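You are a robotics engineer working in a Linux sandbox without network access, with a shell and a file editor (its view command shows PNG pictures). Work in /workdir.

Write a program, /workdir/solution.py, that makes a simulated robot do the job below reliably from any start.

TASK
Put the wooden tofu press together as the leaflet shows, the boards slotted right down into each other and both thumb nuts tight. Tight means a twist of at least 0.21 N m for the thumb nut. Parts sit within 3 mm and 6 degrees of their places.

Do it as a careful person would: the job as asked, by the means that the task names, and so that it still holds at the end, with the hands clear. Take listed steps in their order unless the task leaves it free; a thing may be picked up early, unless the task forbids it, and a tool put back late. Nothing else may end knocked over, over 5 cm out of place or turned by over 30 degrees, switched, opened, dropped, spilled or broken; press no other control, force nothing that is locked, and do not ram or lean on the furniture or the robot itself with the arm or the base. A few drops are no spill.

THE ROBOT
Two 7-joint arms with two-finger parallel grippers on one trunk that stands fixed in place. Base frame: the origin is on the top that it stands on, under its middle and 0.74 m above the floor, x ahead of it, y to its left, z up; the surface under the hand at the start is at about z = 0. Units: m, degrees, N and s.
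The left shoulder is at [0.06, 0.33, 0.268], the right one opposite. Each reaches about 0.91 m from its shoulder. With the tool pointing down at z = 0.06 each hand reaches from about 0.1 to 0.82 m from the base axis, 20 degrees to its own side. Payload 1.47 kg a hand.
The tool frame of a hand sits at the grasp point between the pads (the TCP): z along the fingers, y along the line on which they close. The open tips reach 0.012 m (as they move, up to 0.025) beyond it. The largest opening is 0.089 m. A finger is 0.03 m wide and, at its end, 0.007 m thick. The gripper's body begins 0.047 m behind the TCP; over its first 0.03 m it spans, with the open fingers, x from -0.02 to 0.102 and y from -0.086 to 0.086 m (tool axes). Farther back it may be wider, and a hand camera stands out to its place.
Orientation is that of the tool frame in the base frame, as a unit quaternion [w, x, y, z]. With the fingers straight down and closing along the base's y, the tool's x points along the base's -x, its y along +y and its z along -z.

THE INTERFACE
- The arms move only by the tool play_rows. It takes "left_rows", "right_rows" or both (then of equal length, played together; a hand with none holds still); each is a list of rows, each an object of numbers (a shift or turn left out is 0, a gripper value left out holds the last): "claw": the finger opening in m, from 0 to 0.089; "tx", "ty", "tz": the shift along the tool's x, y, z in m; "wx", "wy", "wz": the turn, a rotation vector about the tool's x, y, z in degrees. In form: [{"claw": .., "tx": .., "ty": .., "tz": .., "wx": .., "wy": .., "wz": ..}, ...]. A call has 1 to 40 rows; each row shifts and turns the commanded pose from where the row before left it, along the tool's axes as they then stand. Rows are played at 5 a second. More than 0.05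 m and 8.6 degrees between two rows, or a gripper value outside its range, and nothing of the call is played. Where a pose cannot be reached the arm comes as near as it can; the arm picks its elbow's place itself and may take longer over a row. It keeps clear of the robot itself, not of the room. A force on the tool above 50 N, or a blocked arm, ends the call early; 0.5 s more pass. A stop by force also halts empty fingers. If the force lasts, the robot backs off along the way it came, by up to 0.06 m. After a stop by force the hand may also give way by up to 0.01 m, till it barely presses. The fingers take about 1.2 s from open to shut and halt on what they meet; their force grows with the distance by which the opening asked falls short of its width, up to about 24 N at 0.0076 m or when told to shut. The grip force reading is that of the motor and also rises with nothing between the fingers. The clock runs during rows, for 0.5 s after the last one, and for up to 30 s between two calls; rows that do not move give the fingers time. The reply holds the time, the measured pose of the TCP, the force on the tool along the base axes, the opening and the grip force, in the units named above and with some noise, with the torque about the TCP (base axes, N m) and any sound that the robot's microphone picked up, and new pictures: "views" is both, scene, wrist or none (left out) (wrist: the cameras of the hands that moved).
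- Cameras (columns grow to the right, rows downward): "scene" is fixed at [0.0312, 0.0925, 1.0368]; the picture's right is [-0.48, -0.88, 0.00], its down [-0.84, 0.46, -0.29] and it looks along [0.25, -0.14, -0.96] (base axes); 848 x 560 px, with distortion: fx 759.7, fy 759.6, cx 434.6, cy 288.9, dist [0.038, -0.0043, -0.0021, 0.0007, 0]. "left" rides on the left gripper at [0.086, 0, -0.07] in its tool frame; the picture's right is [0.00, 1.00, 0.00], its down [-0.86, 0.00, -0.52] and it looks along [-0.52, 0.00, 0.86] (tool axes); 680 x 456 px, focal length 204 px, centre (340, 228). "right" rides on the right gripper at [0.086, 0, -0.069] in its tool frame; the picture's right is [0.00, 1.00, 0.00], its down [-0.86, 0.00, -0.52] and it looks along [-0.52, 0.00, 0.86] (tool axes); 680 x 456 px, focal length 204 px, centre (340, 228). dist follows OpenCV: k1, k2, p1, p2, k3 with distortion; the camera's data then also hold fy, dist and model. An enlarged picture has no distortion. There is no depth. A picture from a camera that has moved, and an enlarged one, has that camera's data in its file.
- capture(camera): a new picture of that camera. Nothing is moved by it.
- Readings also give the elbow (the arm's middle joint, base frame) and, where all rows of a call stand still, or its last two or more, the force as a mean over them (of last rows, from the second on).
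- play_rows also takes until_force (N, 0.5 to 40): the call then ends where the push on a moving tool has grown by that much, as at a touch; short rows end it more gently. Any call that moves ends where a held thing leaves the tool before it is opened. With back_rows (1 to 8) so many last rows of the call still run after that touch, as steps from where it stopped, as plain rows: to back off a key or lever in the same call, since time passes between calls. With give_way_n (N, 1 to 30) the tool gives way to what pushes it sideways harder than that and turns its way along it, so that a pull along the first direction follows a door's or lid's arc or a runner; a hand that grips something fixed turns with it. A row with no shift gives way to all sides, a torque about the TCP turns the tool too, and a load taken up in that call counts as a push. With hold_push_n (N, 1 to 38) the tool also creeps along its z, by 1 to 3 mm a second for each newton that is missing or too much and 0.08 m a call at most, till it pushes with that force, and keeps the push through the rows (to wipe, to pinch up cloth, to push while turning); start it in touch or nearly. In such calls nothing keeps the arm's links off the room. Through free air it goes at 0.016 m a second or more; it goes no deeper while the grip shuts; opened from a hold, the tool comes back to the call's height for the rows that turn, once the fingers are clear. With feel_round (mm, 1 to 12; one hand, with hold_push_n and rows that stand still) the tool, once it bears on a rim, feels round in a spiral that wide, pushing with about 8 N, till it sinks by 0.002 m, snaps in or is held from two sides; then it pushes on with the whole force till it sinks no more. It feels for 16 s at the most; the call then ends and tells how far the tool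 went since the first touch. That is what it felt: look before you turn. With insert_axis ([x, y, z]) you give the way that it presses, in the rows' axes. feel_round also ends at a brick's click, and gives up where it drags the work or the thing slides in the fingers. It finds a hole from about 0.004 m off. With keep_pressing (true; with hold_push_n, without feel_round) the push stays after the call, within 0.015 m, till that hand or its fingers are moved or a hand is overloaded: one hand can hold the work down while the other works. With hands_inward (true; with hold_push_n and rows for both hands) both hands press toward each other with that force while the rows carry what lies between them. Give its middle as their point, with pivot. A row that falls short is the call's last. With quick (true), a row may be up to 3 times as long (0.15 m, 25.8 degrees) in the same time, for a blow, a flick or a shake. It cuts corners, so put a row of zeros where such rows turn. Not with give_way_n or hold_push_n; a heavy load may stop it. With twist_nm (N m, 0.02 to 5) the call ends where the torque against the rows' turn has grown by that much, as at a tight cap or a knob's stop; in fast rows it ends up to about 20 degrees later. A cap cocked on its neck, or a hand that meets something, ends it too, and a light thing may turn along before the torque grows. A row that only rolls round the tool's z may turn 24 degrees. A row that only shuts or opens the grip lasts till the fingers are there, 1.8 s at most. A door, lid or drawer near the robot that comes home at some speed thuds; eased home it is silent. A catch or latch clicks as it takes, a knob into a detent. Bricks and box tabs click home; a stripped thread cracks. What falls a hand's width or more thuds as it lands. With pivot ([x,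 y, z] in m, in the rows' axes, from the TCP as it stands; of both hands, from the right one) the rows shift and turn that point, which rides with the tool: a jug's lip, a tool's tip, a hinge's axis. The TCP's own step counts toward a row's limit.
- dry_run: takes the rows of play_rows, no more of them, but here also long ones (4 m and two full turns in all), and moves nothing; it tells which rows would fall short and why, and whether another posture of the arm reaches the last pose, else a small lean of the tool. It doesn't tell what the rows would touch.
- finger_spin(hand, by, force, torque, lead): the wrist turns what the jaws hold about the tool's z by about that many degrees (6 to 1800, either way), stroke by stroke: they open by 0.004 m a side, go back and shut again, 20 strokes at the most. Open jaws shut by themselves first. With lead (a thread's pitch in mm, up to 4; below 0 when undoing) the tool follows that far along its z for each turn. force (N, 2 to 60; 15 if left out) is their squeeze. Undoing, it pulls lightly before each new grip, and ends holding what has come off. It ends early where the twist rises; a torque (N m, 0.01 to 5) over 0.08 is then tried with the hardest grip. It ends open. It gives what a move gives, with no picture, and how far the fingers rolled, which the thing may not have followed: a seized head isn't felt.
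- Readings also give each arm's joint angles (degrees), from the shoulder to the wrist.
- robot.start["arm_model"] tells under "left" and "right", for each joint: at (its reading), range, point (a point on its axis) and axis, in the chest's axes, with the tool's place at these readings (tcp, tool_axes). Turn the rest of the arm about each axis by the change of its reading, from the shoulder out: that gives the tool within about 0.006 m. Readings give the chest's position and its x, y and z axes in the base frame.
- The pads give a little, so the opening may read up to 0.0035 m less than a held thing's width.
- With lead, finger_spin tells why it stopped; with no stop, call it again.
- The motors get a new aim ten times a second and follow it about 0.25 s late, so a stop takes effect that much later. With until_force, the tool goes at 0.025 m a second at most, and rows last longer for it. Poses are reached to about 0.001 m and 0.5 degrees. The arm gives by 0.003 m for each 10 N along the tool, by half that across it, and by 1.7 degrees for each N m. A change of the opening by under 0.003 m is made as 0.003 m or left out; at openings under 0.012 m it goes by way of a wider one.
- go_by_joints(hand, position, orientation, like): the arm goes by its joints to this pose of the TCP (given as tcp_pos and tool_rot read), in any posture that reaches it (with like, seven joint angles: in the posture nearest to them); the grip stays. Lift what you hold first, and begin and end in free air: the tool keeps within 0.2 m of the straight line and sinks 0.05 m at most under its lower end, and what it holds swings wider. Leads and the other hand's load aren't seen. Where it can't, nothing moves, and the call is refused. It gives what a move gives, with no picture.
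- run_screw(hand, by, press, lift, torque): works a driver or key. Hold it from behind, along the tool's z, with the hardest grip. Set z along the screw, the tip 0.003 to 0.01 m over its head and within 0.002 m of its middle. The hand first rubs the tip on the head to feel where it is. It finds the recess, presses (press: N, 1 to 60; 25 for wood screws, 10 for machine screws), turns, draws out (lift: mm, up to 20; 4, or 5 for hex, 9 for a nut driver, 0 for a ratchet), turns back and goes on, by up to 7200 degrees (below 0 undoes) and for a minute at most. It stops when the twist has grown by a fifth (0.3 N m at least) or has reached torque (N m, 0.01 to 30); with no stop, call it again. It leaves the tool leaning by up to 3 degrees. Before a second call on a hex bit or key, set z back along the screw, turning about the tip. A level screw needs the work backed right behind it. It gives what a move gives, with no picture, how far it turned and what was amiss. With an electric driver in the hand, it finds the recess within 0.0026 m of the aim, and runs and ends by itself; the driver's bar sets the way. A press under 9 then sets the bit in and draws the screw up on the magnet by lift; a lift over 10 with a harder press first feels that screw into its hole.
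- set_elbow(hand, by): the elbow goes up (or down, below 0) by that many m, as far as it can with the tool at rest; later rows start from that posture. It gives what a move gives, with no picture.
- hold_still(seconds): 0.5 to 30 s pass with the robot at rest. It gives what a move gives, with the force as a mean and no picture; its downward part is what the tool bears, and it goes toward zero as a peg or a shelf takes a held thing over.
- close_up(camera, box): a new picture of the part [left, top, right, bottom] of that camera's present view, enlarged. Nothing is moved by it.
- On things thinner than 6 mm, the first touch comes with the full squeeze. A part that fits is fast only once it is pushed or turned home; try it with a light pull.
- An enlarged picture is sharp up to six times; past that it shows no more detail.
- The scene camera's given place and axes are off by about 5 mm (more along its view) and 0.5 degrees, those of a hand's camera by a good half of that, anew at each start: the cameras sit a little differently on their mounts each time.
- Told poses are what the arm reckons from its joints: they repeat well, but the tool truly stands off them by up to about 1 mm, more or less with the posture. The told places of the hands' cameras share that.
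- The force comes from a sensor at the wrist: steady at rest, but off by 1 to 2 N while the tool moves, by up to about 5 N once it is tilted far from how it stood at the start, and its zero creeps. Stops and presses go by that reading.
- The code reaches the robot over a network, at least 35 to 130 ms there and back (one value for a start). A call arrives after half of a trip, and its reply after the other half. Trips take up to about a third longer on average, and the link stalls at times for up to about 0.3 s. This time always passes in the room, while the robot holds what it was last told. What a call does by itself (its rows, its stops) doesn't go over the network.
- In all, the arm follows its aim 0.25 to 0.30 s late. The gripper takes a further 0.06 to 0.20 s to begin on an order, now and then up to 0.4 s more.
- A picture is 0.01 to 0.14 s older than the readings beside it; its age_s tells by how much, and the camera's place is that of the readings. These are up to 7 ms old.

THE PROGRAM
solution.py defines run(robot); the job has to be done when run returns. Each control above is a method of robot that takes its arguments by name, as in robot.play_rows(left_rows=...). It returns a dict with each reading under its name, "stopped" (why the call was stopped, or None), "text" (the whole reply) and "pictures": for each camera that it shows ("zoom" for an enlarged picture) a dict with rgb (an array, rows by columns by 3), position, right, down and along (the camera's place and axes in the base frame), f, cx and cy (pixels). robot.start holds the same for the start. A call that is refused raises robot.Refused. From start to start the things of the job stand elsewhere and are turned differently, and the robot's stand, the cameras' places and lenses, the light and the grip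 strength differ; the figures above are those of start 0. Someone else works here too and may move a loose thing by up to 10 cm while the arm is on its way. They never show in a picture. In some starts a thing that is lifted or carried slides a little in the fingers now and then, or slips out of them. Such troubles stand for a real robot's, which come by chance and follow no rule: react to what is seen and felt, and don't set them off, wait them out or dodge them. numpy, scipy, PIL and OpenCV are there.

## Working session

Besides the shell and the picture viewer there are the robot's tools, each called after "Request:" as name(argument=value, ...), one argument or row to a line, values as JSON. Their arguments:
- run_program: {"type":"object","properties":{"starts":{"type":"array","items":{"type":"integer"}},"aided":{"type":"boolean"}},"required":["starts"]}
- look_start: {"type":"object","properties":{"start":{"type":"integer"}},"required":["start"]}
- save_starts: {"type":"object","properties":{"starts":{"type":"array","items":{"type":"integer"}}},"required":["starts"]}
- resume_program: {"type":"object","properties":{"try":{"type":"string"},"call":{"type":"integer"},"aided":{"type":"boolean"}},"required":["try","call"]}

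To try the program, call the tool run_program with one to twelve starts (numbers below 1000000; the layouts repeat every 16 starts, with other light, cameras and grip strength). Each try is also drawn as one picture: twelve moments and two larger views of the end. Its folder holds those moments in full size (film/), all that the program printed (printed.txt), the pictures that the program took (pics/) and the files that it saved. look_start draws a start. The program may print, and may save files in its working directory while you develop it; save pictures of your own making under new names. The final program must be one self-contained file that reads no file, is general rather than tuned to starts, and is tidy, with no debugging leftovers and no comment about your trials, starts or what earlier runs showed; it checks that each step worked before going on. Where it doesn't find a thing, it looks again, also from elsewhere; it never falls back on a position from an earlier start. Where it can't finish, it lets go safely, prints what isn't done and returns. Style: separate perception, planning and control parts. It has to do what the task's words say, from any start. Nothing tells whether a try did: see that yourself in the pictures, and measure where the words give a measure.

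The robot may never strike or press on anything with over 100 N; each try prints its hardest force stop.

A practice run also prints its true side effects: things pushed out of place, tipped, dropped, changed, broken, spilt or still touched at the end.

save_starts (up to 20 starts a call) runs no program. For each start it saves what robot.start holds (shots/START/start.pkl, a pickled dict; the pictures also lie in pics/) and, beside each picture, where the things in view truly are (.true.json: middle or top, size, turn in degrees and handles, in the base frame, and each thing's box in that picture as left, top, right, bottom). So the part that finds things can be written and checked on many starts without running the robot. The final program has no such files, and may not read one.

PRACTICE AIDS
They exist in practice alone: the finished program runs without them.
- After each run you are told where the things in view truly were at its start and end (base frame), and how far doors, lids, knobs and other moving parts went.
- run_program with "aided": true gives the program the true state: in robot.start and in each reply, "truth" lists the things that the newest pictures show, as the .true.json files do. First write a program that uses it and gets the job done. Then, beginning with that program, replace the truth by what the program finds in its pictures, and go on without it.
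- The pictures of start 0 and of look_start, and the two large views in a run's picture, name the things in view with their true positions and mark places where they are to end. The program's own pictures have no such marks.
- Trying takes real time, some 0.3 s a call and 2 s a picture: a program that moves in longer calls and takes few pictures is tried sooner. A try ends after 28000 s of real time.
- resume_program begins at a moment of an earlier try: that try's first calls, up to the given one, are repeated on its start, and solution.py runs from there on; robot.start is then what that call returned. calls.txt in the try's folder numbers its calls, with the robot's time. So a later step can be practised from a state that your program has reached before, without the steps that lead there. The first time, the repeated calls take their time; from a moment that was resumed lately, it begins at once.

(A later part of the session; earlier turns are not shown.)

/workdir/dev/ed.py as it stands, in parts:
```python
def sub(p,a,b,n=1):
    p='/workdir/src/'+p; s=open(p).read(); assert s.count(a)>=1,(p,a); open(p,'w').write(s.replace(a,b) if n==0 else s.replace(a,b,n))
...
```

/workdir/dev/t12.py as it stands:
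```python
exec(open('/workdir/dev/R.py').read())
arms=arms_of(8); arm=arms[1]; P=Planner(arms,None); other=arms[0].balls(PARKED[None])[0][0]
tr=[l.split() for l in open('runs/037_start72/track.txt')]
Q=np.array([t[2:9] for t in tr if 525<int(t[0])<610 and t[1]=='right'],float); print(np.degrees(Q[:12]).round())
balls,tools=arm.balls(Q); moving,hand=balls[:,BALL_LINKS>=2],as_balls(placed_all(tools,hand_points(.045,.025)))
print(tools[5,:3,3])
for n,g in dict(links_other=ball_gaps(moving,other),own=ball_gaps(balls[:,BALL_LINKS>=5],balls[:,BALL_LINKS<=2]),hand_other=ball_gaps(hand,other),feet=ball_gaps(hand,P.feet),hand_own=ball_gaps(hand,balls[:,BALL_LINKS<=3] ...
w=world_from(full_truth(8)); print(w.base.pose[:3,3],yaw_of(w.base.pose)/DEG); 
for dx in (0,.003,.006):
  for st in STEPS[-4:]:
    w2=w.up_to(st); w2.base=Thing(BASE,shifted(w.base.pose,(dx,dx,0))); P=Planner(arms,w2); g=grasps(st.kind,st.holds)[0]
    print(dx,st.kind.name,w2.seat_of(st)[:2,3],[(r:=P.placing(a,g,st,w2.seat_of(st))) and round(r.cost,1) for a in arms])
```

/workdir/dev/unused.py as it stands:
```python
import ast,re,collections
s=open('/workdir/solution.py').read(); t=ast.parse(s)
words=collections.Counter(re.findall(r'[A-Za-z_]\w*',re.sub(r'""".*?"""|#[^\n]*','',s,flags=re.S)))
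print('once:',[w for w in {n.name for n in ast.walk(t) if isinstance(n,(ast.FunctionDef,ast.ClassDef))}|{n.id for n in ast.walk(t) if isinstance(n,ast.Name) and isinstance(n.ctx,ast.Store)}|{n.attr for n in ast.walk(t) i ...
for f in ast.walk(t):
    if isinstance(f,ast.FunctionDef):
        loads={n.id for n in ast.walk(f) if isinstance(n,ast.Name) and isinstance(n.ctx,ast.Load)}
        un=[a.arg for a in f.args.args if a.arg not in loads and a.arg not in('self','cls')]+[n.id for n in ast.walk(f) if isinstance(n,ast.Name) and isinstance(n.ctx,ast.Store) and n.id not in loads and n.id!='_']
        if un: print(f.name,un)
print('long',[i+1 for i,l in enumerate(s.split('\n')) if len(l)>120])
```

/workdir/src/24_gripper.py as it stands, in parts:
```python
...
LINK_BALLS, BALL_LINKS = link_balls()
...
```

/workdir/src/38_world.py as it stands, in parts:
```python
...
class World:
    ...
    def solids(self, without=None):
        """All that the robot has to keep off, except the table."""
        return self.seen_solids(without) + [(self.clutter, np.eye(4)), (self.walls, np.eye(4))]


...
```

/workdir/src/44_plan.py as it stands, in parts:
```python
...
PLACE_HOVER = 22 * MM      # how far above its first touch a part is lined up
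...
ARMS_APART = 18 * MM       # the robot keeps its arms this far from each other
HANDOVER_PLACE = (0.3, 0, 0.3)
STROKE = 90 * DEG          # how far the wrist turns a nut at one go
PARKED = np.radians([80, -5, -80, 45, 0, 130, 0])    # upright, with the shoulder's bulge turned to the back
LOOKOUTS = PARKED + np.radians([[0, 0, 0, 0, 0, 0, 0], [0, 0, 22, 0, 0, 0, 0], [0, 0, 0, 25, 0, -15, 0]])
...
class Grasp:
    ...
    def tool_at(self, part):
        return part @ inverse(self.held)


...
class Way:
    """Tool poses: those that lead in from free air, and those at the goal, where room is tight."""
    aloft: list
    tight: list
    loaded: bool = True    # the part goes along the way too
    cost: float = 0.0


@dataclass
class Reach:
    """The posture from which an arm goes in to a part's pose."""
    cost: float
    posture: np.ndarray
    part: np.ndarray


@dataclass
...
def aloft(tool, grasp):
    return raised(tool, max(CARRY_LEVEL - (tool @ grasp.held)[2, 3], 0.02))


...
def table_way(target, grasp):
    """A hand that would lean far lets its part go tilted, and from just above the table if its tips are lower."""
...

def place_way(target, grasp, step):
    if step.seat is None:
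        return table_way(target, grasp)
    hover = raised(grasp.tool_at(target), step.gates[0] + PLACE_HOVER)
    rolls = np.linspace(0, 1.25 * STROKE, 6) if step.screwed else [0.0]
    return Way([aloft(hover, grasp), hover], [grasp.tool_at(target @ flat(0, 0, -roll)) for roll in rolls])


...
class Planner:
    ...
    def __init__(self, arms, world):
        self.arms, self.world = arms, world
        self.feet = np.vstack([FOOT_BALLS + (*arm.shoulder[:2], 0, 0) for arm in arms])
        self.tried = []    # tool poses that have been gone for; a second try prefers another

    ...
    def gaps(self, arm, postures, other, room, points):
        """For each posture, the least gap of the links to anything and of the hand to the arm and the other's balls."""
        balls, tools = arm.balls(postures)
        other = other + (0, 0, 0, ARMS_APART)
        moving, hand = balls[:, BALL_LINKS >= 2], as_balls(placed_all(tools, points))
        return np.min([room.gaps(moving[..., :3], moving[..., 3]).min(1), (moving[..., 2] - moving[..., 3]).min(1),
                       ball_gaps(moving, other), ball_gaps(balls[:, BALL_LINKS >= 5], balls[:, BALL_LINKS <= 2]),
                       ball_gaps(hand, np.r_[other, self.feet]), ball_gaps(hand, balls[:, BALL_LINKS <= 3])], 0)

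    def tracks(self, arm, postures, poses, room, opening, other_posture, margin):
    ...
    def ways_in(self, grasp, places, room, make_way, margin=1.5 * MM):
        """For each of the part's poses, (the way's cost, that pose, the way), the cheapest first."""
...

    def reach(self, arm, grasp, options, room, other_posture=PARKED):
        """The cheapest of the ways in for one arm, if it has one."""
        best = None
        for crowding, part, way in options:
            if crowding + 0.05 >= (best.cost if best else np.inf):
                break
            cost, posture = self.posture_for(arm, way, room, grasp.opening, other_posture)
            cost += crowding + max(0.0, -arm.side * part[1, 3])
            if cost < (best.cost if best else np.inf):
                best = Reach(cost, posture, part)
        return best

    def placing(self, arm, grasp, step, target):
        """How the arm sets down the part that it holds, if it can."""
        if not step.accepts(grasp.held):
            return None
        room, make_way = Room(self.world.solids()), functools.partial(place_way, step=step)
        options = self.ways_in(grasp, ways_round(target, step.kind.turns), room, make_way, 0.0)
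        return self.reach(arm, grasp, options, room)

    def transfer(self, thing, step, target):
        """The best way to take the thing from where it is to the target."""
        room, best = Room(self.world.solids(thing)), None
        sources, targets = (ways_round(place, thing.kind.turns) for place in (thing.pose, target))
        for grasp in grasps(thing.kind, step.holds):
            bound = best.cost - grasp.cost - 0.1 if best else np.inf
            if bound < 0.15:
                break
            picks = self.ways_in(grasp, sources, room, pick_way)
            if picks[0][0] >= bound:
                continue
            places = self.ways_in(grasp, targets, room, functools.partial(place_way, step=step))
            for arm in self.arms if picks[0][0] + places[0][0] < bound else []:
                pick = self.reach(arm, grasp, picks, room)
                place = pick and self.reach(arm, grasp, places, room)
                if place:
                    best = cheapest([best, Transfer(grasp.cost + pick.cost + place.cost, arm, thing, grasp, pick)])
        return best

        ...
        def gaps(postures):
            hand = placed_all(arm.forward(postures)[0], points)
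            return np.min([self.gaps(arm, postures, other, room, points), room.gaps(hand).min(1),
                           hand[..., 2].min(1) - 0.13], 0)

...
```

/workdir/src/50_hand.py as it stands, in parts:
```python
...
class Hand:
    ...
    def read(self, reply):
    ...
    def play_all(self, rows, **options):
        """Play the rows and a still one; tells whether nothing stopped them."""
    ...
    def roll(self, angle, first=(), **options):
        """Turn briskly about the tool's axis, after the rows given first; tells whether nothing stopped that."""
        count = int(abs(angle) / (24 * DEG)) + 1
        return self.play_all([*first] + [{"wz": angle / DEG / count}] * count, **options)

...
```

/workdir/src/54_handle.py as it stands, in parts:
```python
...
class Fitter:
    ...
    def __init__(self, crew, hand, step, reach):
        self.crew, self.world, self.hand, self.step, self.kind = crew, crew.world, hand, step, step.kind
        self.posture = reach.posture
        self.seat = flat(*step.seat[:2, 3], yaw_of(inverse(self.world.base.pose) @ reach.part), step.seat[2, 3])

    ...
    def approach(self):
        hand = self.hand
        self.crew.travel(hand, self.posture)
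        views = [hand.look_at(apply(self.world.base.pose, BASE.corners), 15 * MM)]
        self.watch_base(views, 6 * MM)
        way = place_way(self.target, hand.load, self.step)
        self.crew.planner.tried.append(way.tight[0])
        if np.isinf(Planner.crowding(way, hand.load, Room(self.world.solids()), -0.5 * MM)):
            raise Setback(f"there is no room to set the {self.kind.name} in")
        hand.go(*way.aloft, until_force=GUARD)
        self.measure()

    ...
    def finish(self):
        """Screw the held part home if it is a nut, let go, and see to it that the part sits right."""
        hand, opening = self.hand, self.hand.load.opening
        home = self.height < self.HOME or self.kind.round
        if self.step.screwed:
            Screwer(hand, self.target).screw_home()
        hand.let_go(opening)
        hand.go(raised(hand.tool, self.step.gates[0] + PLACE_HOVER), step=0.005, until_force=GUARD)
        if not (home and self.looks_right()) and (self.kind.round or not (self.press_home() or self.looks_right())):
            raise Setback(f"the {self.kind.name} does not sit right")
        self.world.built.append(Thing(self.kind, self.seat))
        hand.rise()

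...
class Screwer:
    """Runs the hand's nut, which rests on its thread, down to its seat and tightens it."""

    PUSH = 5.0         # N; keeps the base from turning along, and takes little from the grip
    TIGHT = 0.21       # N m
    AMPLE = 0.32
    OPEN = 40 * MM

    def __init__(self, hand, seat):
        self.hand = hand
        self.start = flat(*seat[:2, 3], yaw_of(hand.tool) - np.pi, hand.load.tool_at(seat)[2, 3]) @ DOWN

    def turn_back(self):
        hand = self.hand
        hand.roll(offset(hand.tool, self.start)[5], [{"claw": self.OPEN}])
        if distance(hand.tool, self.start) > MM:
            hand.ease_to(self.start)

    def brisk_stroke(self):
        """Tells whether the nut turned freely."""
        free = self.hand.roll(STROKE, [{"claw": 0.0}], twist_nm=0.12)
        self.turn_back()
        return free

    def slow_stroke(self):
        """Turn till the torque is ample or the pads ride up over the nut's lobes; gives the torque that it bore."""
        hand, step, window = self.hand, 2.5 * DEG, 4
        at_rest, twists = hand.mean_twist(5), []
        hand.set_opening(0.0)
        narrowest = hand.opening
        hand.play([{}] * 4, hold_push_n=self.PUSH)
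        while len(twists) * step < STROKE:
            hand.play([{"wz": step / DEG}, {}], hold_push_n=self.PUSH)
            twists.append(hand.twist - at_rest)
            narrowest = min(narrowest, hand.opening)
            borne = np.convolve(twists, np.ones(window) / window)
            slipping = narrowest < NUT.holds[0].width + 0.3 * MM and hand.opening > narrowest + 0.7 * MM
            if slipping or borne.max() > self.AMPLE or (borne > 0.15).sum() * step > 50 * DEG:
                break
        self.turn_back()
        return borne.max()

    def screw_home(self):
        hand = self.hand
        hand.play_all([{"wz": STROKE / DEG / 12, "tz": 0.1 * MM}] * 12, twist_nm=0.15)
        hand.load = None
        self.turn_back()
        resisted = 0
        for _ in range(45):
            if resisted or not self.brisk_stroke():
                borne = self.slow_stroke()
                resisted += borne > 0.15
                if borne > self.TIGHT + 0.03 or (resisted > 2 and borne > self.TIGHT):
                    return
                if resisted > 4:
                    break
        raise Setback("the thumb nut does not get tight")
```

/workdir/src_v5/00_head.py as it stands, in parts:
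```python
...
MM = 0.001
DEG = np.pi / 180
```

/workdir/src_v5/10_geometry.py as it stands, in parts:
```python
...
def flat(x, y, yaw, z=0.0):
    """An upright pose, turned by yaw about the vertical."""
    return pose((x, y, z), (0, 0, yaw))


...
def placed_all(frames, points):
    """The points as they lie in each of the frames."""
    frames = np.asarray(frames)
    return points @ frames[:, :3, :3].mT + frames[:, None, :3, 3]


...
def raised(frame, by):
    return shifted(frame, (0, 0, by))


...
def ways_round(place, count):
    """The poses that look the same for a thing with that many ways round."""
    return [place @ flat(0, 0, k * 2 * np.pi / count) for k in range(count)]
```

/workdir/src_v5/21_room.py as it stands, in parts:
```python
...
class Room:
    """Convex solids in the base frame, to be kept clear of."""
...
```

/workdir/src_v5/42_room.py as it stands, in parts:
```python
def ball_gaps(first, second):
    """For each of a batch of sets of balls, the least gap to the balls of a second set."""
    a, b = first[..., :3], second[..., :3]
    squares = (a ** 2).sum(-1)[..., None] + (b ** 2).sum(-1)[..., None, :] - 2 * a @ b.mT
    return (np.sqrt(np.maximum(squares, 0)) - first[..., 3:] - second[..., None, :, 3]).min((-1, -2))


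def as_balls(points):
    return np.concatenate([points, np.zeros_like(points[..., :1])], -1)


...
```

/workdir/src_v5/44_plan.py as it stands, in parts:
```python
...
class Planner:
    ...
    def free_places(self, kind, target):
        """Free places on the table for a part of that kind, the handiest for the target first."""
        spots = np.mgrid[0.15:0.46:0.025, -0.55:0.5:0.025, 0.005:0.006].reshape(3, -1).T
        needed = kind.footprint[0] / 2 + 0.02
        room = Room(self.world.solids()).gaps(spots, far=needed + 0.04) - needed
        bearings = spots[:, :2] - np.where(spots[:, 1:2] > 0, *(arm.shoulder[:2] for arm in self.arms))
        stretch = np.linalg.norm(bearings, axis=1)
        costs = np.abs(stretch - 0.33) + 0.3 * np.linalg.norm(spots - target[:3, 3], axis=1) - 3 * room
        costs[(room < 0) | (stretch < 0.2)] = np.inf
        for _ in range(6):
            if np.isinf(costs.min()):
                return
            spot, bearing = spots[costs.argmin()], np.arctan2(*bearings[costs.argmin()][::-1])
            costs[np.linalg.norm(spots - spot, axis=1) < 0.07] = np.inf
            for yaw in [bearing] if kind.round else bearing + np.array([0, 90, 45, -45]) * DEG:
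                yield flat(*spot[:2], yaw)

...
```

```bash
cd /workdir && cat src/22_kit.py | sed -n 150,252p; cat src/24_gripper.py; cat src/46_choose.py
```

```text
    @property
    def corners(self):
        return np.vstack(self.shape.corners)

    @property
    def middle(self):
        return Z_AXIS * self.corners[:, 2].max() / 2

    @property
    def round(self):
        return self.turns > 2

    @property
    def footprint(self):
        """Length, width and the y of the middle of what it is first known by: its slab, or a card's foot."""
        length, width, _ = np.ptp(self.shape.corners[0], axis=0)
        return (length, 0.012, 0.006 - width / 2) if self.turns == 1 else (length, width, 0.0)

    @property
    def slab(self):
        return 0.0 if self.turns == 1 else self.shape.corners[0][:, 2].max()

    @property
    def rests(self):
        """The ways in which a round part may lie on the table, as its poses in the frame of a place."""
        by_upside = {round(hold.rest[2, 2]): hold.rest for hold in self.holds}
        return [way @ rest for rest in by_upside.values() for way in ways_round(pose(), 12 if on_its_side(rest) else 1)]

    def holds_for(self, place):
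        """The holds that are meant for a part that rests in that pose."""
        return tuple(hold for hold in self.holds + self.side_holds if (place @ inverse(hold.rest))[2, 2] > 0.8)

    def plainest(self, place):
        """Of the poses that look alike, one that is right way up and, for a round part on its side, has a level y."""
        if self.round and on_its_side(place):
            return place @ flat(0, 0, wrapped(np.arctan2(place[2, 1], place[2, 0]), np.pi))
        return place @ pose(2 * self.middle, (np.pi, 0, 0)) if self.flips and place[2, 2] < 0 else place

    def carrying(self, things):
        """This thing with others on it, given as (kind, pose) pairs in its frame."""
        shapes = [(self.shape, np.eye(4))] + [(kind.shape, place) for kind, place in things]
        return replace(self, shape=Shape.joined(shapes))


BASE = Kind("base", base_shape(), "dark")
PLATE = Kind("drain plate", plate_shape(), "white", 2, (Hold(57 * MM, 2.5 * MM, (0, 30 * MM)),), flips=True)
LONG_BOARD = Kind("long board", board_shape(144 * MM, 60 * MM, CROSSING_X, True), "pale", 2,
                  board_holds(60 * MM, 25 * MM, 144 * MM), side_holds(BOARD_THICKNESS, 60 * MM, (20 * MM, 35 * MM)))
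SHORT_BOARD = Kind("short board", board_shape(104 * MM, 50 * MM, GROOVE_Y, False), "orange", 2,
                   board_holds(50 * MM, 40 * MM, 104 * MM), side_holds(BOARD_THICKNESS, 50 * MM, (10 * MM, 35 * MM)))
PLUNGER = Kind("plunger", plunger_shape(), "pale", 2,
               (Hold(22 * MM, 41 * MM, (0, 10 * MM)), Hold(22 * MM, 20 * MM, (0, 0), 80 * DEG, cost=3),
                Hold(60 * MM, 20 * MM, (0, 0), 80 * DEG, flat(0, 0, 90 * DEG), 3)))
BAR = Kind("press bar", bar_shape(), "dark", 2, (Hold(28 * MM, 2.5 * MM, (0, 30 * MM)),),
           side_holds(28 * MM, 14 * MM, (30 * MM, 50 * MM)), flips=True)
BUFFER = Kind("buffer", collar_shape(11 * MM, 4.6 * MM, 16 * MM), "green", 16, collar_holds(22 * MM, 16 * MM),
              flips=True, soft=True)
ON_ITS_HEAD = Hold(31 * MM, 2 * MM, (0, 0), 50 * DEG, pose((0, 0, 18 * MM), (np.pi, 0, 0)), 2)
NUT = Kind("thumb nut", nut_shape(), "black", 8, (*collar_holds(31 * MM, 18 * MM), ON_ITS_HEAD))
LEAFLET = Kind("leaflet", leaflet_shape(), "white", 1)
RACKS = {LONG_BOARD: Kind("long rack", rack_shape(144 * MM), "orange"),
         SHORT_BOARD: Kind("short rack", rack_shape(104 * MM), "orange")}
RACK_SLOTS = [pose((0, side * RACK_Y, RACK_FLOOR)) for side in (-1, 1)]
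SLOT_LEANS = [pose((0, side * 2 * MM, MM), (side * 18 * DEG, 0, 0)) for side in (-1, 1)]    # a knocked board's poses


@dataclass(frozen=True, eq=False)
class Step:
    """Setting a part down: on its seat in the base's frame or, out of the leaflet's steps, on the table."""
    kind: Kind
    seat: np.ndarray
    gates: tuple = (0.0,)      # the heights above the seat at which it enters something, the highest first
    push: float = 5.0          # newtons
    holds: tuple = ()          # a narrower choice than the part's own, where the seat asks for that
    entry: float = None        # it may be let go this far into its last gate, and is not drawn out again from there
    play: tuple = (0.7 * MM, 0.7 * MM)    # how far apart the tries lie, along its x and y
    screwed: bool = False

    def accepts(self, held):
        """Whether a round part that has this pose in the tool's frame is held straight enough for the step."""
        if not (self.kind.round and self.holds):
            return True
        return -held[2, 2] > np.cos(self.holds[0].lean + 8 * DEG) and not (self.screwed and abs(held[0, 3]) > 3.5 * MM)


def both_sides(kind, x, y, z, yaw, *rest, **named):
    return [Step(kind, flat(side * x, side * y, yaw, z), *rest, **named) for side in (-1, 1)]


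STEPS = [
    Step(PLATE, flat(0, 0, 0, BASE_TOP), (9 * MM,), 10.0),
    *both_sides(LONG_BOARD, 0, GROOVE_Y, 12 * MM, 0, (22 * MM, 10 * MM), 10.0),
    # Between a post and the long boards there is no room for a finger, so a short board is held by its end.
    *both_sides(SHORT_BOARD, CROSSING_X, 0, BASE_TOP, 90 * DEG, (50 * MM, 25 * MM), 4.0,
                (Hold(BOARD_THICKNESS, 22 * MM, (55.5 * MM, 55.5 * MM), 0.0),), 1.8 * MM, (3 * MM, MM)),
    Step(PLUNGER, flat(0, 0, 0, 34 * MM), (38 * MM,), 8.0),
    Step(BAR, flat(0, 0, 0, POST_SHOULDER), (POST_TOP - POST_SHOULDER,), 10.0),
    # A hand that leans more would show its camera too little of the base.
    *both_sides(BUFFER, POST_X, 0, POST_SHOULDER + 14 * MM, 0, (26 * MM,), 6.0,
                (replace(BUFFER.holds[0], lean=10 * DEG),), 16 * MM),
    *both_sides(NUT, POST_X, 0, POST_SHOULDER + 30 * MM, 0, (10 * MM,), 4.0, (replace(NUT.holds[0], lean=0.0),),
                1 * MM, screwed=True),
]
FINGER_HALF_WIDTH = 0.015


def tip_reach(opening):
    """How far the finger tips reach beyond the tool's origin; they swing on 55 mm links."""
    return np.sqrt(0.055 ** 2 - (opening / 2 - 0.009) ** 2) - 0.030


@functools.cache
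def gripper_shape(opening, with_camera=False):
    """The gripper in the tool's frame."""
    shape = Shape()
    shape.wedge([(k * y, z) for k in (-1, 1) for y, z in ((0.045, -0.047), (0.056, -0.07), (0.056, -0.15))],
                -0.022, 0.025)
    shape.wedge([(k * y, z) for k in (-1, 1) for y, z in ((0.02, -0.066), (0.04, -0.09), (0.04, -0.16))],
                -0.038, 0.038)
    shape.block((-0.057, -0.016, -0.125), (-0.03, 0.016, -0.081))
    shape.block((-0.013, -0.066, -0.178), (0.013, 0.066, -0.15))
    if with_camera:
        mount = pose((0.086, 0, -0.0695), (0, -31 * DEG, 0))
        shape.block((-0.013, -0.013, -0.028), (0.013, 0.013, -0.001), mount)
        shape.block((-0.09, -0.006, -0.028), (-0.013, 0.006, -0.012), mount)
    pad, tip = opening / 2, tip_reach(opening)
    pivot, joint = np.array([0.035, -0.091]), np.array([pad + 0.026, tip - 0.061])
    along = unit(joint - pivot)
    out = along[::-1] * (1, -1)
    finger = np.array([(pad, tip), (pad + 0.0075, tip), (pad + 0.013, tip - 0.008), (pad, tip - 0.04),
                       (pad + 0.02, tip - 0.043)])
    links = np.array([(pad + 0.012, tip - 0.012), (pad + 0.002, tip - 0.04), (0.012, -0.07), pivot,
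                      joint + 0.008 * along, pivot + 0.054 * along + 0.023 * out, pivot + 0.03 * out])
    for side in (-1, 1):
        shape.wedge(finger * (side, 1), -FINGER_HALF_WIDTH, FINGER_HALF_WIDTH)
        shape.wedge(links * (side, 1), -0.0125, 0.0125)
    return shape


def open_fingers_shape():
    """The edges of the open fingers that stand out in the hand's own camera."""
    shape, facing = Shape(0.7 * MM), (0.7, 0, -0.7)
    lines = np.array([((-11, 44.45, 10.59), (11, 44.45, 10.59)), ((-14.51, 44.45, 7), (-14.51, 44.45, -22)),
                      ((15, 52.08, 8), (15, 52.08, -6)), ((12, 55.27, -4), (12, 55.27, -20)),
                      ((15, 46.8, 10.52), (15, 50.8, 10.52))]) * MM
    for side in (-1, 1):
        for start, end in lines * (1, side, 1):
            shape.edge(start, end, facing, facing)
    return shape


def link_balls():
    """Balls (x, y, z, radius) round the right arm in its zero posture, from its shoulder, and their links."""
    tubes = [
        (0, (0, 0, -290, 66), (0, 0, -290, 66)),
        (0, (0, 0, -230, 50), (0, 0, -120, 50)),
        (1, (0, 0, -90, 50), (0, 0, 0, 54)),
        (2, (0, 40, 0, 52), (0, 72, 0, 54)),
        (2, (0, 72, 30, 50), (0, 72, 105, 54)),
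        (2, (0, 35, 105, 52), (0, 0, 105, 54)),
        (3, (0, 0, 140, 48), (0, 10, 230, 48)),
        (3, (25, 30, 270, 52), (52, 30, 293, 52)),
        (4, (52, 0, 293, 50), (52, -55, 293, 52)),
        (4, (25, -70, 335, 40), (-25, -60, 390, 48)),
        (4, (-25, -25, 385, 46), (-25, 0, 385, 48)),
        (5, (-25, 0, 420, 43), (-25, 0, 490, 43)),
        (5, (-25, -15, 520, 42), (-25, -62, 580, 38)),
        (5, (-25, -64, 610, 38), (-25, -62, 638, 39)),
        (6, (-25, -30, 635, 42), (-25, 8, 635, 42)),
        (6, (-52, 0, 655, 43), (-101, 0, 635, 43)),
        (6, (-101, 0, 660, 42), (-101, 0, 720, 42)),
    ]
    balls, links = [], []
    for link, start, end in tubes:
        count = int(np.ceil(np.linalg.norm(np.subtract(end, start)) / 30)) + 1
        balls += list(np.linspace(start, end, count) * MM)
        links += [link] * count
    return np.array(balls), np.array(links)


LINK_BALLS, BALL_LINKS = link_balls()
HAND_BALLS = np.array([(0, 0, -110, 75), (0, -40, -40, 60), (0, 40, -40, 60), (80, 0, -90, 45)]) * MM
# The space round an arm's foot that the robot keeps its hands out of, from the point under the shoulder.
FOOT_BALLS = np.array([(16, 0, z, 63.5) for z in range(0, 76, 15)] + [(0, 0, z, 72) for z in range(110, 291, 20)]) * MM


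def mast_shape():
    """The robot's camera mast, which stands at the origin and leans back."""
    shape = Shape()
    shape.drum(0, 0, 0.053, 0, 0.06)
    shape.drum(0, 0, 0.042, 0.06, 0.09)
    shape.block((-0.11, -0.028, 0.09), (0.075, 0.028, 0.115))
    shape.block((-0.022, -0.02, 0), (0.022, 0.02, 1.0), pose((0, 0, 0.1), (0, -15 * DEG, 0)))
    return shape


def walls_shape(left, right):
    """The space round the work place in which walls may stand."""
    shape = Shape()
    shape.block((-1, left, -1), (1.5, left + 1, 2))
    shape.block((-1, right - 1, -1), (1.5, right, 2))
    shape.block((0.66, -2, -1), (1.5, 2, 2))
    shape.block((-1.5, -2, -1), (-0.35, 2, 2))
    return shape


MAST = mast_shape()
class Chooser:
    """Decides which part is taken next, and how."""

    DETOUR = 2.0    # what it costs to set a part down and take it again

    def __init__(self, planner):
        self.planner, self.world = planner, planner.world
        self.considered = set()

    def ahead(self, step):
        """A planner for the time when that step's turn has come."""
        return Planner(self.planner.arms, self.world.up_to(step))

    def stopovers(self, kind):
        """The free places from which a part of that kind can be taken to its seat when its turn comes."""
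        step = self.world.step_for(kind)
        later, target = self.ahead(step), self.world.seat_of(step)
        return (place for place in self.planner.free_places(kind, target)
                if later.transfer(Thing(kind, place), step, target))

    def halfway_places(self, kind, lay):
        """The free places at which a part that lay toppled can lie on its side, so as to be set upright next."""
        if tilt_of(lay) > 45 * DEG and not kind.side_holds:
            lay = next(filter(on_its_side, kind.rests), lay)
            for place in self.planner.lying_places(kind, lay):
                upright = flat(*apply(place, kind.middle)[:2], yaw_of(place))
                if self.planner.transfer(Thing(kind, place), Step(kind, None), upright):
                    yield place

    def to_stopover(self, things):
        """The taking of one of the things to a stopover or, if it is toppled, to where it is easier to set upright."""
        kind = things[0].kind
        lays = [thing.pose for thing in things if tilt_of(thing.pose) > 45 * DEG]
        places = itertools.chain(self.stopovers(kind), *(self.halfway_places(kind, lay) for lay in lays),
                                 *(self.planner.lying_places(kind, lay) for lay in lays))
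        transfers = (cheapest(self.planner.transfer(thing, Step(kind, None), place) for thing in things)
                     for place in places)
        return next(filter(None, transfers), None)

    def making_way(self):
        """The taking of a part that can be gripped now, but hardly once the press has grown beside it."""
        for thing in self.world.loose:
            if thing not in self.considered and distance(thing.pose, self.world.base.pose) < 0.2:
                self.considered.add(thing)
                later, now = (len(list(itertools.islice(planner.picks(thing, thing.pose), 10)))
                              for planner in (self.ahead(self.world.step_for(thing.kind)), self.planner))
                if 2 * later < now:
                    return self.to_stopover([thing])
        return None

    def for_step(self, step):
        """The taking of a part for the step: straight, by a stopover, from hand to hand, or after a look or a slide."""
        planner, things = self.planner, self.world.loose_ones(step.kind)
        handy = [thing for thing in things if any(planner.picks(thing, thing.pose))]
        straight = cheapest(planner.transfer(thing, step, self.world.seat_of(step)) for thing in handy)
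        awkward = straight.pick.cost - self.DETOUR if straight else np.inf
        stopover = handy and awkward > 0 and self.to_stopover(handy)
        return ((stopover if stopover and stopover.pick.cost < awkward else straight)
                or cheapest(map(planner.sideways_pick, things))
                or cheapest(planner.closer_look(thing) for thing in things if not thing.examined)
                or cheapest(map(planner.slide, things)))

    def lodged(self, step):
        """How to get at a part that has fallen into the step's place, or has been left in it, if there is one."""
        target = self.world.seat_of(step)
        for thing in self.world.loose_ones(step.kind):
            x, y, z = (thing.pose - target)[:3, 3]
            entered = z < step.gates[-1] + (3 * MM if step.screwed else -2 * MM)
            square = step.kind.round or abs(wrapped(yaw_of(thing.pose) - yaw_of(target), np.pi)) < 5 * DEG
            if entered and square and np.hypot(x, y) < 4 * MM and tilt_of(thing.pose) < 10 * DEG:
                rest = replace(self.world, loose=[other for other in self.world.loose if other is not thing])
                planner = Planner(self.planner.arms, rest)
                for grasp, arm in itertools.product(grasps(step.kind, step.holds), planner.arms):
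                    reach = planner.placing(arm, grasp, step, target)
                    if reach:
                        return Transfer(reach.cost, arm, thing, grasp, replace(reach, part=raised(reach.part, z)))
        return None
```

```bash
cd /workdir && cat src/50_hand.py src/52_crew.py src/60_job.py
```

```text
# =============================================================================
# Control
# =============================================================================


class Setback(Exception):
    """Something did not work out; the text says what."""


class Misfit(Setback):
    """A close look has shown that a plan does not fit; nothing has been disturbed."""


class Hand:
    """One arm with its gripper and its camera."""

    SWING = 60 * DEG       # the most that a joint turns in one move by joints
    SHARPEST = 6.0         # the most useful enlargement

    def __init__(self, robot, name):
        self.robot, self.name = robot, name
        chest = pose(robot.start["chest position"], squared_up(np.transpose(robot.start["chest axes"])))
        self.arm = Arm(robot.start["arm_model"][name], chest)
        self.read(robot.start)
        picture = robot.start["pictures"][name]
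        self.mount = self.told_mount = inverse(self.tool) @ told_frame(picture)
        self.wide = View(picture, self.camera)
        self.load = None     # the grasp in which it holds a part, as last seen
        self.lay = None      # the pose in which that part lay
        self.taken = None    # that part's pose in the tool's frame as it was taken, or after it last slid

    def read(self, reply):
        w, *xyz = reply[f"{self.name}_tool_rot"]
        self.tool = pose(reply[f"{self.name}_tcp_pos"], Rotation.from_quat([*xyz, w]).as_matrix())
        self.posture = np.radians(reply[f"{self.name}_joint angles"])
        self.opening = reply[f"{self.name}_gripper_width"]
        self.twist = -self.tool[:3, 2] @ reply[f"{self.name}_wrist_torque"]
        self.stopped = reply.get("stopped")
        return reply

    @property
    def camera(self):
        return self.tool @ self.mount

    @property
    def blocker(self):
        return gripper_shape(round(self.opening, 3)), self.tool

    @property
    def part(self):
        """The pose of the part that the hand holds."""
        return self.tool @ self.load.held

    @property
    def downward(self):
        """The way straight down, in the tool's axes."""
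        return (-self.tool[2, :3]).tolist()

    @property
    def blockers(self):
        return [self.blocker] + ([(self.load.kind.shape, self.part)] if self.load else [])

    @property
    def outline(self):
        """Points all over the hand and its load, in the tool's frame."""
        points = hand_points(self.opening, 0.018)
        return np.r_[points, apply(self.load.held, self.load.kind.shape.skin(0.012))] if self.load else points

    def check_load(self):
        if self.load and abs(self.opening - self.load.width) > 4 * MM:
            name, self.load = self.load.kind.name, None
            raise Setback(f"the {name} is not between the fingers")

    def play(self, rows, **options):
        return self.read(self.robot.play_rows(**{f"{self.name}_rows": rows}, **options))

    @staticmethod
    def rows_between(start, end, step):
        way = offset(start, end)
        count = int(max(np.linalg.norm(way[:3]) / step, np.linalg.norm(way[3:]) / (4 * DEG))) + 1
        shares = [np.r_[way[:3] @ pose(turn=way[3:] * k / count)[:3, :3], way[3:] / DEG] / count for k in range(count)]
        return [dict(zip(("tx", "ty", "tz", "wx", "wy", "wz"), share.tolist())) for share in shares]

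    def play_all(self, rows, **options):
        """Play the rows and a still one; tells whether nothing stopped them."""
        rows = rows + [{}]
        for first in range(0, len(rows), 40):
            self.play(rows[first:first + 40], **options)
            if self.stopped:
                return False
        return True

    def move(self, *goals, step=0.02, **options):
        """Go straight from goal to goal, by that step a row; tells whether the tool got there."""
        legs = zip((self.tool, *goals), goals)
        rows = [row for leg in legs for row in self.rows_between(*leg, step)]
        return self.play_all(rows, **options) and distance(self.tool, goals[-1]) < 5 * MM

    def go(self, *goals, step=0.02, **options):
        """Like move, where nothing should be in the way."""
        arrived = self.move(*goals, step=step, **options)
        if not (arrived or self.stopped) and distance(self.tool, goals[-1]) < 12 * MM:    # a push had bent the arm
            arrived = self.move(goals[-1], step=step, **options)
        self.check_load()
        if not arrived and distance(self.tool, goals[-1]) > 3 * MM:
            self.arm.stalls += [] if self.stopped else [self.posture]
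            raise Setback(f"the {self.name} hand was stopped on its way")

    def rise(self):
        """Go straight up till the hand and its load are above everything."""
        lack = CARRY_LEVEL - apply(self.tool, self.outline)[:, 2].min()
        if lack > 5 * MM:
            self.move(raised(self.tool, lack), step=0.01)

    def ease_to(self, goal, **options):
        """Come down on the goal from just above, so that the arm's play lies along the vertical."""
        above = raised(goal, 4 * MM)
        rows = self.rows_between(self.tool, above, 0.012) + [{}] + self.rows_between(above, goal, 2.1 * MM)
        return self.play_all(rows, **options)

    def set_opening(self, opening):
        self.play([{"claw": float(opening)}])

    def let_go(self, opening):
        self.set_opening(opening)
        self.load = None

    def swing(self, postures):
        """Go by the joints through the postures, as long as the arm keeps to them."""
        for goal in postures:
            pieces = int(np.abs(goal - self.posture).max() / self.SWING) + 1
            for posture in np.linspace(self.posture, goal, pieces + 1)[1:]:
                tool = self.arm.forward(posture[None])[0][0]
                *xyz, w = Rotation.from_matrix(tool[:3, :3]).as_quat().tolist()
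                try:
                    self.read(self.robot.go_by_joints(hand=self.name, position=tool[:3, 3].tolist(),
                                                      orientation=[w, *xyz], like=np.degrees(posture).tolist()))
                except self.robot.Refused:
                    return
                if self.stopped or self.arm.apart(posture, self.posture) > 0.035:
                    return

    def roll(self, angle, first=(), **options):
        """Turn briskly about the tool's axis, after the rows given first; tells whether nothing stopped that."""
        count = int(abs(angle) / (24 * DEG)) + 1
        return self.play_all([*first] + [{"wz": angle / DEG / count}] * count, **options)

    def feel_round(self, push):
        """Push straight down and feel for the way in."""
        self.play([{}] * 10, hold_push_n=push, feel_round=2, insert_axis=self.downward)

    def mean_twist(self, count):
        """The torque with which the tool turns something about its axis, as a mean of readings at rest."""
        twists = []
        for _ in range(count):
            self.play([{}])
            twists.append(self.twist)
        return np.mean(twists)

    def viewed(self, picture):
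        """The picture as a view; its axes also tell the tool's turn more finely than the readings do."""
        self.tool = pose(self.tool[:3, 3], (told_frame(picture) @ inverse(self.told_mount))[:3, :3])
        return View(picture, self.camera)

    def glance(self):
        """The camera's whole view."""
        return self.viewed(self.robot.capture(camera=self.name)["pictures"][self.name])

    def look_at(self, points, margin=8 * MM):
        """An enlarged view of the points and of that much round them."""
        local = apply(inverse(self.camera), points)
        depth = np.maximum(local[:, 2:], 0.03)
        size = self.wide.size
        low, high = (np.clip(bound(self.wide.centre + self.wide.focal * (local[:, :2] + sign * margin) / depth, 0),
                             0, size) for bound, sign in ((np.min, -1), (np.max, 1)))
        half = size / 2 * max(((high - low) / size).max(), 1 / self.SHARPEST)
        return self.viewed(self.close_up(np.clip((low + high) / 2, half, size - half), half))

    def close_up(self, middle, half):
        box = np.r_[middle - half, middle + half].round(1).tolist()
        return self.robot.close_up(camera=self.name, box=box)["pictures"]["zoom"]

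    def scan(self):
        """The whole view, and a sharper one of the work area, pieced together from enlarged pictures."""
        wide = self.glance()
        half, tiles = wide.size // 8, []
        middle = np.clip(wide.project(np.array([0.295, -0.05, 0])), half * (3, 2), wide.size - half * (3, 2))
        for row, column in itertools.product((-1, 1), (-2, 0, 2)):
            centre = middle.astype(int) + half * (column, row)
            (left, top), (right, bottom), tile = centre - half, centre + half, self.close_up(centre, half)
            tiles.append({**tile, "rgb": tile["rgb"] * (wide.rgb[top:bottom, left:right].mean() / tile["rgb"].mean())})
        rgb = np.vstack([np.hstack([tile["rgb"] for tile in row]) for row in (tiles[:3], tiles[3:])])
        return wide, self.viewed({**tiles[0], "rgb": rgb})

    def calibrate(self):
        """Find how the camera really sits, from how it sees the open fingers."""
        shape = open_fingers_shape()
        view = self.look_at(apply(self.tool, shape.samples[:, :3]), 12 * MM)
        fit = fit_edges([view], shape, self.tool, [3 * MM, 3 * MM, 5 * MM] + 3 * [0.6 * DEG], view.frame)
        self.mount = inverse(fit.pose) @ view.frame
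        return fit
class Crew:
    """The two hands, what they know of the work place, and how they get about in it."""

    LOOKOUT_LEVEL = 0.42

    def __init__(self, robot):
        self.hands = [Hand(robot, name) for name in ("left", "right")]
        self.world = World.unseen([hand.tool[1, 3] for hand in self.hands])
        self.planner = Planner([hand.arm for hand in self.hands], self.world)

    @property
    def carrier(self):
        return next((hand for hand in self.hands if hand.load), None)

    def hand_of(self, arm):
        return next(hand for hand in self.hands if hand.arm is arm)

    def other(self, hand):
        return self.hands[1 - self.hands.index(hand)]

    def wake(self):
        """Get to know the cameras, and lift the hands clear of the table, which has not been seen yet."""
        for hand in self.hands:
            hand.calibrate()
            hand.move(raised(hand.tool, max(0.0, self.LOOKOUT_LEVEL - hand.tool[2, 3])), step=0.04)

    def travel(self, hand, posture):
        """Go to the posture; if the arm insists on a slightly different one for the same pose, that will do."""
        goal = hand.arm.forward(posture[None])[0][0]
        for leeway in (0.035, 0.05, 0.07, 0.09):
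            route = self.planner.route(hand.arm, hand.posture, posture, self.other(hand).posture, hand.outline)
            hand.swing(route or [])
            hand.check_load()
            if distance(hand.tool, goal) < 0.012 and hand.arm.apart(hand.posture, posture) < leeway:
                return
        raise Setback(f"the {hand.name} arm finds no free way")

    def park(self, hand, posture=PARKED):
        if hand.arm.apart(hand.posture, posture) > 0.035:
            hand.rise()
            self.travel(hand, posture)

    def park_both(self, posture=PARKED):
        """Park the hands as far as they get, the one that is further out first."""
        for hand in 2 * sorted(self.hands, key=lambda hand: -hand.arm.side * hand.tool[1, 3]):
            try:
                self.park(hand, posture)
            except Setback as setback:
                print(f"While parking: {setback}.")

    def take_stock(self, lookout):
        """Look the whole table over for the base and for the parts that are still to be built in."""
        hints = [hand.tool for hand in self.hands if hand.tool[2, 3] < 0.45] + self.planner.tried[-6:]
        self.park_both()
        self.park_both(lookout)
        wanted = [step.kind for step in self.world.steps_left]
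        if self.carrier:
            wanted.remove(self.carrier.load.kind)
        balls = np.vstack([hand.arm.balls(hand.posture[None])[0][0, BALL_LINKS <= 4] for hand in self.hands])
        scans = [[view.without(hand.blockers + [(MAST, np.eye(4))], balls) for view in hand.scan()]
                 for hand in self.hands]
        survey = Survey(*map(list, zip(*scans)))
        if not survey.update(self.world, wanted, hints):
            raise Setback("the base is not in sight")
# =============================================================================
# The job
# =============================================================================


class Job:
    """Goes through the leaflet's steps; after a setback it looks the table over again."""

    SETBACKS = 7    # for one step
    MOVES = 30

    def __init__(self, robot):
        self.crew, self.failures = Crew(robot), (Setback, robot.Refused)
        self.world, self.planner, self.chooser = self.crew.world, self.crew.planner, Chooser(self.crew.planner)
        self.taken_over = Counter()

    def fetch(self, step):
        """With empty hands: take a part up, slide one out, or go on with one that is in its place."""
        crew, chooser = self.crew, self.chooser
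        if not self.world.loose_ones(step.kind):
            raise Setback(f"no {step.kind.name} is in sight")
        lodged = (step.screwed or self.taken_over[step] < 2) and chooser.lodged(step)
        transfer = lodged or chooser.making_way() or chooser.for_step(step)
        if not transfer:
            self.world.misses += [thing.pose for thing in self.world.loose_ones(step.kind)]
            raise Setback(f"the {step.kind.name} is out of reach")
        hand = crew.hand_of(transfer.arm)
        crew.park(crew.other(hand))
        if lodged:
            self.taken_over[step] += 1
            Fitter(crew, hand, step, transfer.pick).take_over(transfer)
        elif transfer.shift is None:
            Taker(crew, transfer).take()
        else:
            Taker(crew, transfer).slide()

    def put_aside(self, hand, *choices):
        """Set the hand's part down at the first of the choices of places that it gets to, or else as it lay."""
        kind = hand.load.kind
        for target in itertools.chain(*choices, self.planner.lying_places(kind, hand.lay)):
            reach = self.planner.placing(hand.arm, hand.load, Step(kind, None), target)
            if reach:
                return set_down(self.crew, hand, reach)
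        raise Setback(f"there is no place to set the {kind.name} down")

    def deliver(self, hand, step):
        """With a part in the hand: build it in, hand it over, or set it down for another grasp."""
        crew, load = self.crew, hand.load
        crew.park(crew.other(hand))
        if load.sideways:
            posture = self.planner.holding_out(hand.arm, load)
            return self.put_aside(hand) if posture is None else hand_over(crew, hand, posture)
        reach = load.kind is step.kind and self.planner.placing(hand.arm, load, step, self.world.seat_of(step))
        if reach:
            return Fitter(crew, hand, step, reach).build_in()
        return self.put_aside(hand, self.chooser.stopovers(load.kind), self.chooser.halfway_places(load.kind, hand.lay))

    def build(self):
        """Work till all steps are done, or one has been tried long enough."""
        setbacks, moves, in_doubt = Counter(), Counter(), True
        while self.world.steps_left:
            step = self.world.steps_left[0]
            moves[step] += 1
            if setbacks[step] >= self.SETBACKS or moves[step] > self.MOVES:
                return
            try:
                if in_doubt:
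                    self.crew.take_stock(LOOKOUTS[max(setbacks[step] - 1, 0) % len(LOOKOUTS)])
                in_doubt = False
                if self.crew.carrier:
                    self.deliver(self.crew.carrier, step)
                else:
                    self.fetch(step)
            except self.failures as setback:
                print(f"Setback: {setback}.")
                setbacks[step] += 1
                in_doubt = not isinstance(setback, Misfit) or bool(self.crew.carrier)

    def clear_hands(self):
        """Set down what is still held, and park."""
        for _ in range(3):
            hand = self.crew.carrier
            try:
                if hand:
                    hand.rise()
                    self.put_aside(hand)
            except self.failures as setback:
                print(f"Setback: {setback}.")
        self.crew.park_both()

    def run(self):
        self.crew.wake()
        self.build()
        self.clear_hands()
        missing = ", ".join(step.kind.name for step in self.world.steps_left)
        print(f"Not built in: {missing}." if missing else "The press is together.")


def run(robot):
    Job(robot).run()
```

```bash
cd /workdir && cp -r src src_v6 && cat > /tmp/e1.py <<'EOF'
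exec(open('/workdir/dev/ed.py').read())
sub('44_plan.py','''        balls, tools = arm.balls(postures)
        other = other + (0, 0, 0, ARMS_APART)
        moving, hand = balls[:, BALL_LINKS >= 2], as_balls(placed_all(tools, points))
        return np.min([room.gaps(moving[..., :3], moving[..., 3]).min(1), (moving[..., 2] - moving[..., 3]).min(1),
                       ball_gaps(moving, other), ball_gaps(balls[:, BALL_LINKS >= 5], balls[:, BALL_LINKS <= 2]),
                       ball_gaps(hand, np.r_[other, self.feet]), ball_gaps(hand, balls[:, BALL_LINKS <= 3])], 0)
''','''        balls, tools = arm.balls(postures)
        moving, hand = balls[:, BALL_LINKS >= 2], as_balls(placed_all(tools, points))
        return np.min([room.gaps(moving[..., :3], moving[..., 3]).min(1), (moving[..., 2] - moving[..., 3]).min(1),
                       ball_gaps(moving, other) - ARMS_APART, ball_gaps(hand, np.r_[other, self.feet]),
                       ball_gaps(balls[:, BALL_LINKS >= 5], balls[:, BALL_LINKS <= 2]),
                       ball_gaps(hand, balls[:, BALL_LINKS <= 3])], 0)
''')
sub('44_plan.py','''STROKE = 90 * DEG          # how far the wrist turns a nut at one go
''','''STROKE = 90 * DEG          # how far the wrist turns a nut at one go, where there is room for that
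''')
sub('44_plan.py','''    loaded: bool = True    # the part goes along the way too
    cost: float = 0.0
''','''    loaded: bool = True    # the part goes along the way too
    cost: float = 0.0
    stroke: float = 0.0    # how far the wrist may turn at the goal
''')
sub('44_plan.py','''    posture: np.ndarray
    part: np.ndarray
''','''    posture: np.ndarray
    part: np.ndarray
    stroke: float
''')
sub('44_plan.py','''def place_way(target, grasp, step):
    if step.seat is None:
        return table_way(target, grasp)
    hover = raised(grasp.tool_at(target), step.gates[0] + PLACE_HOVER)
    rolls = np.linspace(0, 1.25 * STROKE, 6) if step.screwed else [0.0]
    return Way([aloft(hover, grasp), hover], [grasp.tool_at(target @ flat(0, 0, -roll)) for roll in rolls])
''','''def place_way(target, grasp, step, stroke):
    if step.seat is None:
        return table_way(target, grasp)
    hover = raised(grasp.tool_at(target), step.gates[0] + PLACE_HOVER)
    rolls = np.linspace(0, 1.15 * stroke, 6 if stroke else 1)
    return Way([aloft(hover, grasp), hover], [grasp.tool_at(target @ flat(0, 0, -roll)) for roll in rolls],
               cost=3.0 * (0 < stroke < STROKE), stroke=stroke)
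''')
sub('44_plan.py','''                best = Reach(cost, posture, part)
''','''                best = Reach(cost, posture, part, way.stroke)
''')
sub('44_plan.py','''    def reach(self, arm, grasp, options, room, other_posture=PARKED):''','''    def ways_to_target(self, grasp, step, target, room, margin=1.5 * MM):
        """The ways in to a step's target; a nut may be turned by whole or by half strokes."""
        targets = ways_round(target, 16 if step.screwed else step.kind.turns)
        makers = [functools.partial(place_way, step=step, stroke=stroke)
                  for stroke in ((STROKE, STROKE / 2) if step.screwed else (0.0,))]
        return sorted((option for make_way in makers for option in self.ways_in(grasp, targets, room, make_way, margin)),
                      key=lambda option: option[0])

    def reach(self, arm, grasp, options, room, other_posture=PARKED):''')
sub('44_plan.py','''        room, make_way = Room(self.world.solids()), functools.partial(place_way, step=step)
        options = self.ways_in(grasp, ways_round(target, step.kind.turns), room, make_way, 0.0)
        return self.reach(arm, grasp, options, room)
''','''        room = Room(self.world.solids())
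        return self.reach(arm, grasp, self.ways_to_target(grasp, step, target, room, 0.0), room)
''')
sub('44_plan.py','''        sources, targets = (ways_round(place, thing.kind.turns) for place in (thing.pose, target))
''','')
sub('44_plan.py','''            picks = self.ways_in(grasp, sources, room, pick_way)
''','''            picks = self.ways_in(grasp, ways_round(thing.pose, thing.kind.turns), room, pick_way)
''')
sub('44_plan.py','''            places = self.ways_in(grasp, targets, room, functools.partial(place_way, step=step))
''','''            places = self.ways_to_target(grasp, step, target, room)
''')
sub('54_handle.py','''        self.posture = reach.posture
''','''        self.posture, self.stroke = reach.posture, reach.stroke
''')
sub('54_handle.py','way = place_way(self.target, hand.load, self.step)','way = place_way(self.target, hand.load, self.step, self.stroke)')
sub('54_handle.py','Screwer(hand, self.target).screw_home()','Screwer(hand, self.target, self.stroke).screw_home()')
sub('54_handle.py','''    def __init__(self, hand, seat):
        self.hand = hand
''','''    def __init__(self, hand, seat, stroke):
        self.hand, self.stroke = hand, stroke
''')
sub('54_handle.py','self.hand.roll(STROKE,','self.hand.roll(self.stroke,')
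sub('54_handle.py','while len(twists) * step < STROKE:','while len(twists) * step < self.stroke:')
sub('54_handle.py','''        hand.play_all([{"wz": STROKE / DEG / 12, "tz": 0.1 * MM}] * 12, twist_nm=0.15)
        hand.load = None
        self.turn_back()
        resisted = 0
        for _ in range(45):
            if resisted or not self.brisk_stroke():
                borne = self.slow_stroke()
                resisted += borne > 0.15
                if borne > self.TIGHT + 0.03 or (resisted > 2 and borne > self.TIGHT):
                    return
                if resisted > 4:
                    break
''','''        hand.play_all([{"wz": self.stroke / DEG / 12, "tz": 0.1 * MM}] * 12, twist_nm=0.15)
        hand.load = None
        self.turn_back()
        resisted = 0.0    # the turn of the strokes in which it has been hard to turn
        for _ in range(int(self.MOST_TURN / self.stroke)):
            if resisted or not self.brisk_stroke():
                borne = self.slow_stroke()
                resisted += self.stroke * (borne > 0.15)
                if borne > self.TIGHT + 0.03 or (resisted > 200 * DEG and borne > self.TIGHT):
                    return
                if resisted > 400 * DEG:
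                    break
''')
sub('54_handle.py','''    OPEN = 40 * MM
''','''    OPEN = 40 * MM
    MOST_TURN = 4000 * DEG
''')
EOF
python3 /tmp/e1.py && python3 dev/build.py && python3 dev/unused.py; sed -i 's/round(r.cost,1) for a in arms/(round(r.cost,1),round(r.stroke\/DEG)) for a in arms/' dev/t12.py; OMP_NUM_THREADS=1 python3 dev/t12.py; grep -n "Reach(\|STROKE\|place_way" dev/*.py | head -20
```

```text
2691 lines
once: ['numpy']
long [1718]
[[  74.   15.   22.  110.   -6.   57. -153.]
 [  74.   15.   22.  110.   -7.   56. -153.]
 [  81.   14.   14.  111.   -4.   56.  -65.]
 [  69.   16.   27.  110.   -8.   56. -152.]
 [  69.   16.   27.  112.   -9.   54. -152.]
 [  80.   15.   16.  112.   -5.   54.  -64.]
 [  71.   15.   25.  112.   -8.   54. -152.]
 [  79.   15.   17.  112.   -5.   54.  -64.]
 [  70.   15.   27.  112.   -9.   54. -152.]
 [  81.   15.   15.  112.   -5.   54.  -64.]
 [  71.   15.   25.  112.   -8.   54. -152.]
 [  79.   15.   17.  112.   -5.   54.  -64.]]
[0.018 0.189 0.154]
links_other 39.8
own 177.4
hand_other 14.7
feet 3.5
hand_own 316.7
mast 49.3
[0.101 0.163 0.   ] 163.0
0 buffer [0.185 0.137] [(np.float64(0.2), 0), (np.float64(0.1), 0)]
0 buffer [0.017 0.189] [None, (np.float64(0.7), 0)]
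0 thumb nut [0.185 0.137] [(np.float64(0.2), 90), (np.float64(0.1), 90)]
0 thumb nut [0.017 0.189] [(np.float64(4.1), 45), (np.float64(1.6), 90)]
0.003 buffer [0.188 0.14 ] [(np.float64(0.2), 0), (np.float64(0.1), 0)]
0.003 buffer [0.02  0.192] [None, (np.float64(0.8), 0)]
0.003 thumb nut [0.188 0.14 ] [(np.float64(0.2), 90), (np.float64(0.1), 90)]
0.003 thumb nut [0.02  0.192] [(np.float64(4.3), 45), (np.float64(1.9), 90)]
0.006 buffer [0.191 0.143] [(np.float64(0.2), 0), (np.float64(0.1), 0)]
0.006 buffer [0.023 0.195] [None, (np.float64(1.0), 0)]
0.006 thumb nut [0.191 0.143] [(np.float64(0.2), 90), (np.float64(0.1), 90)]
0.006 thumb nut [0.023 0.195] [(np.float64(4.5), 45), (np.float64(4.2), 45)]
```

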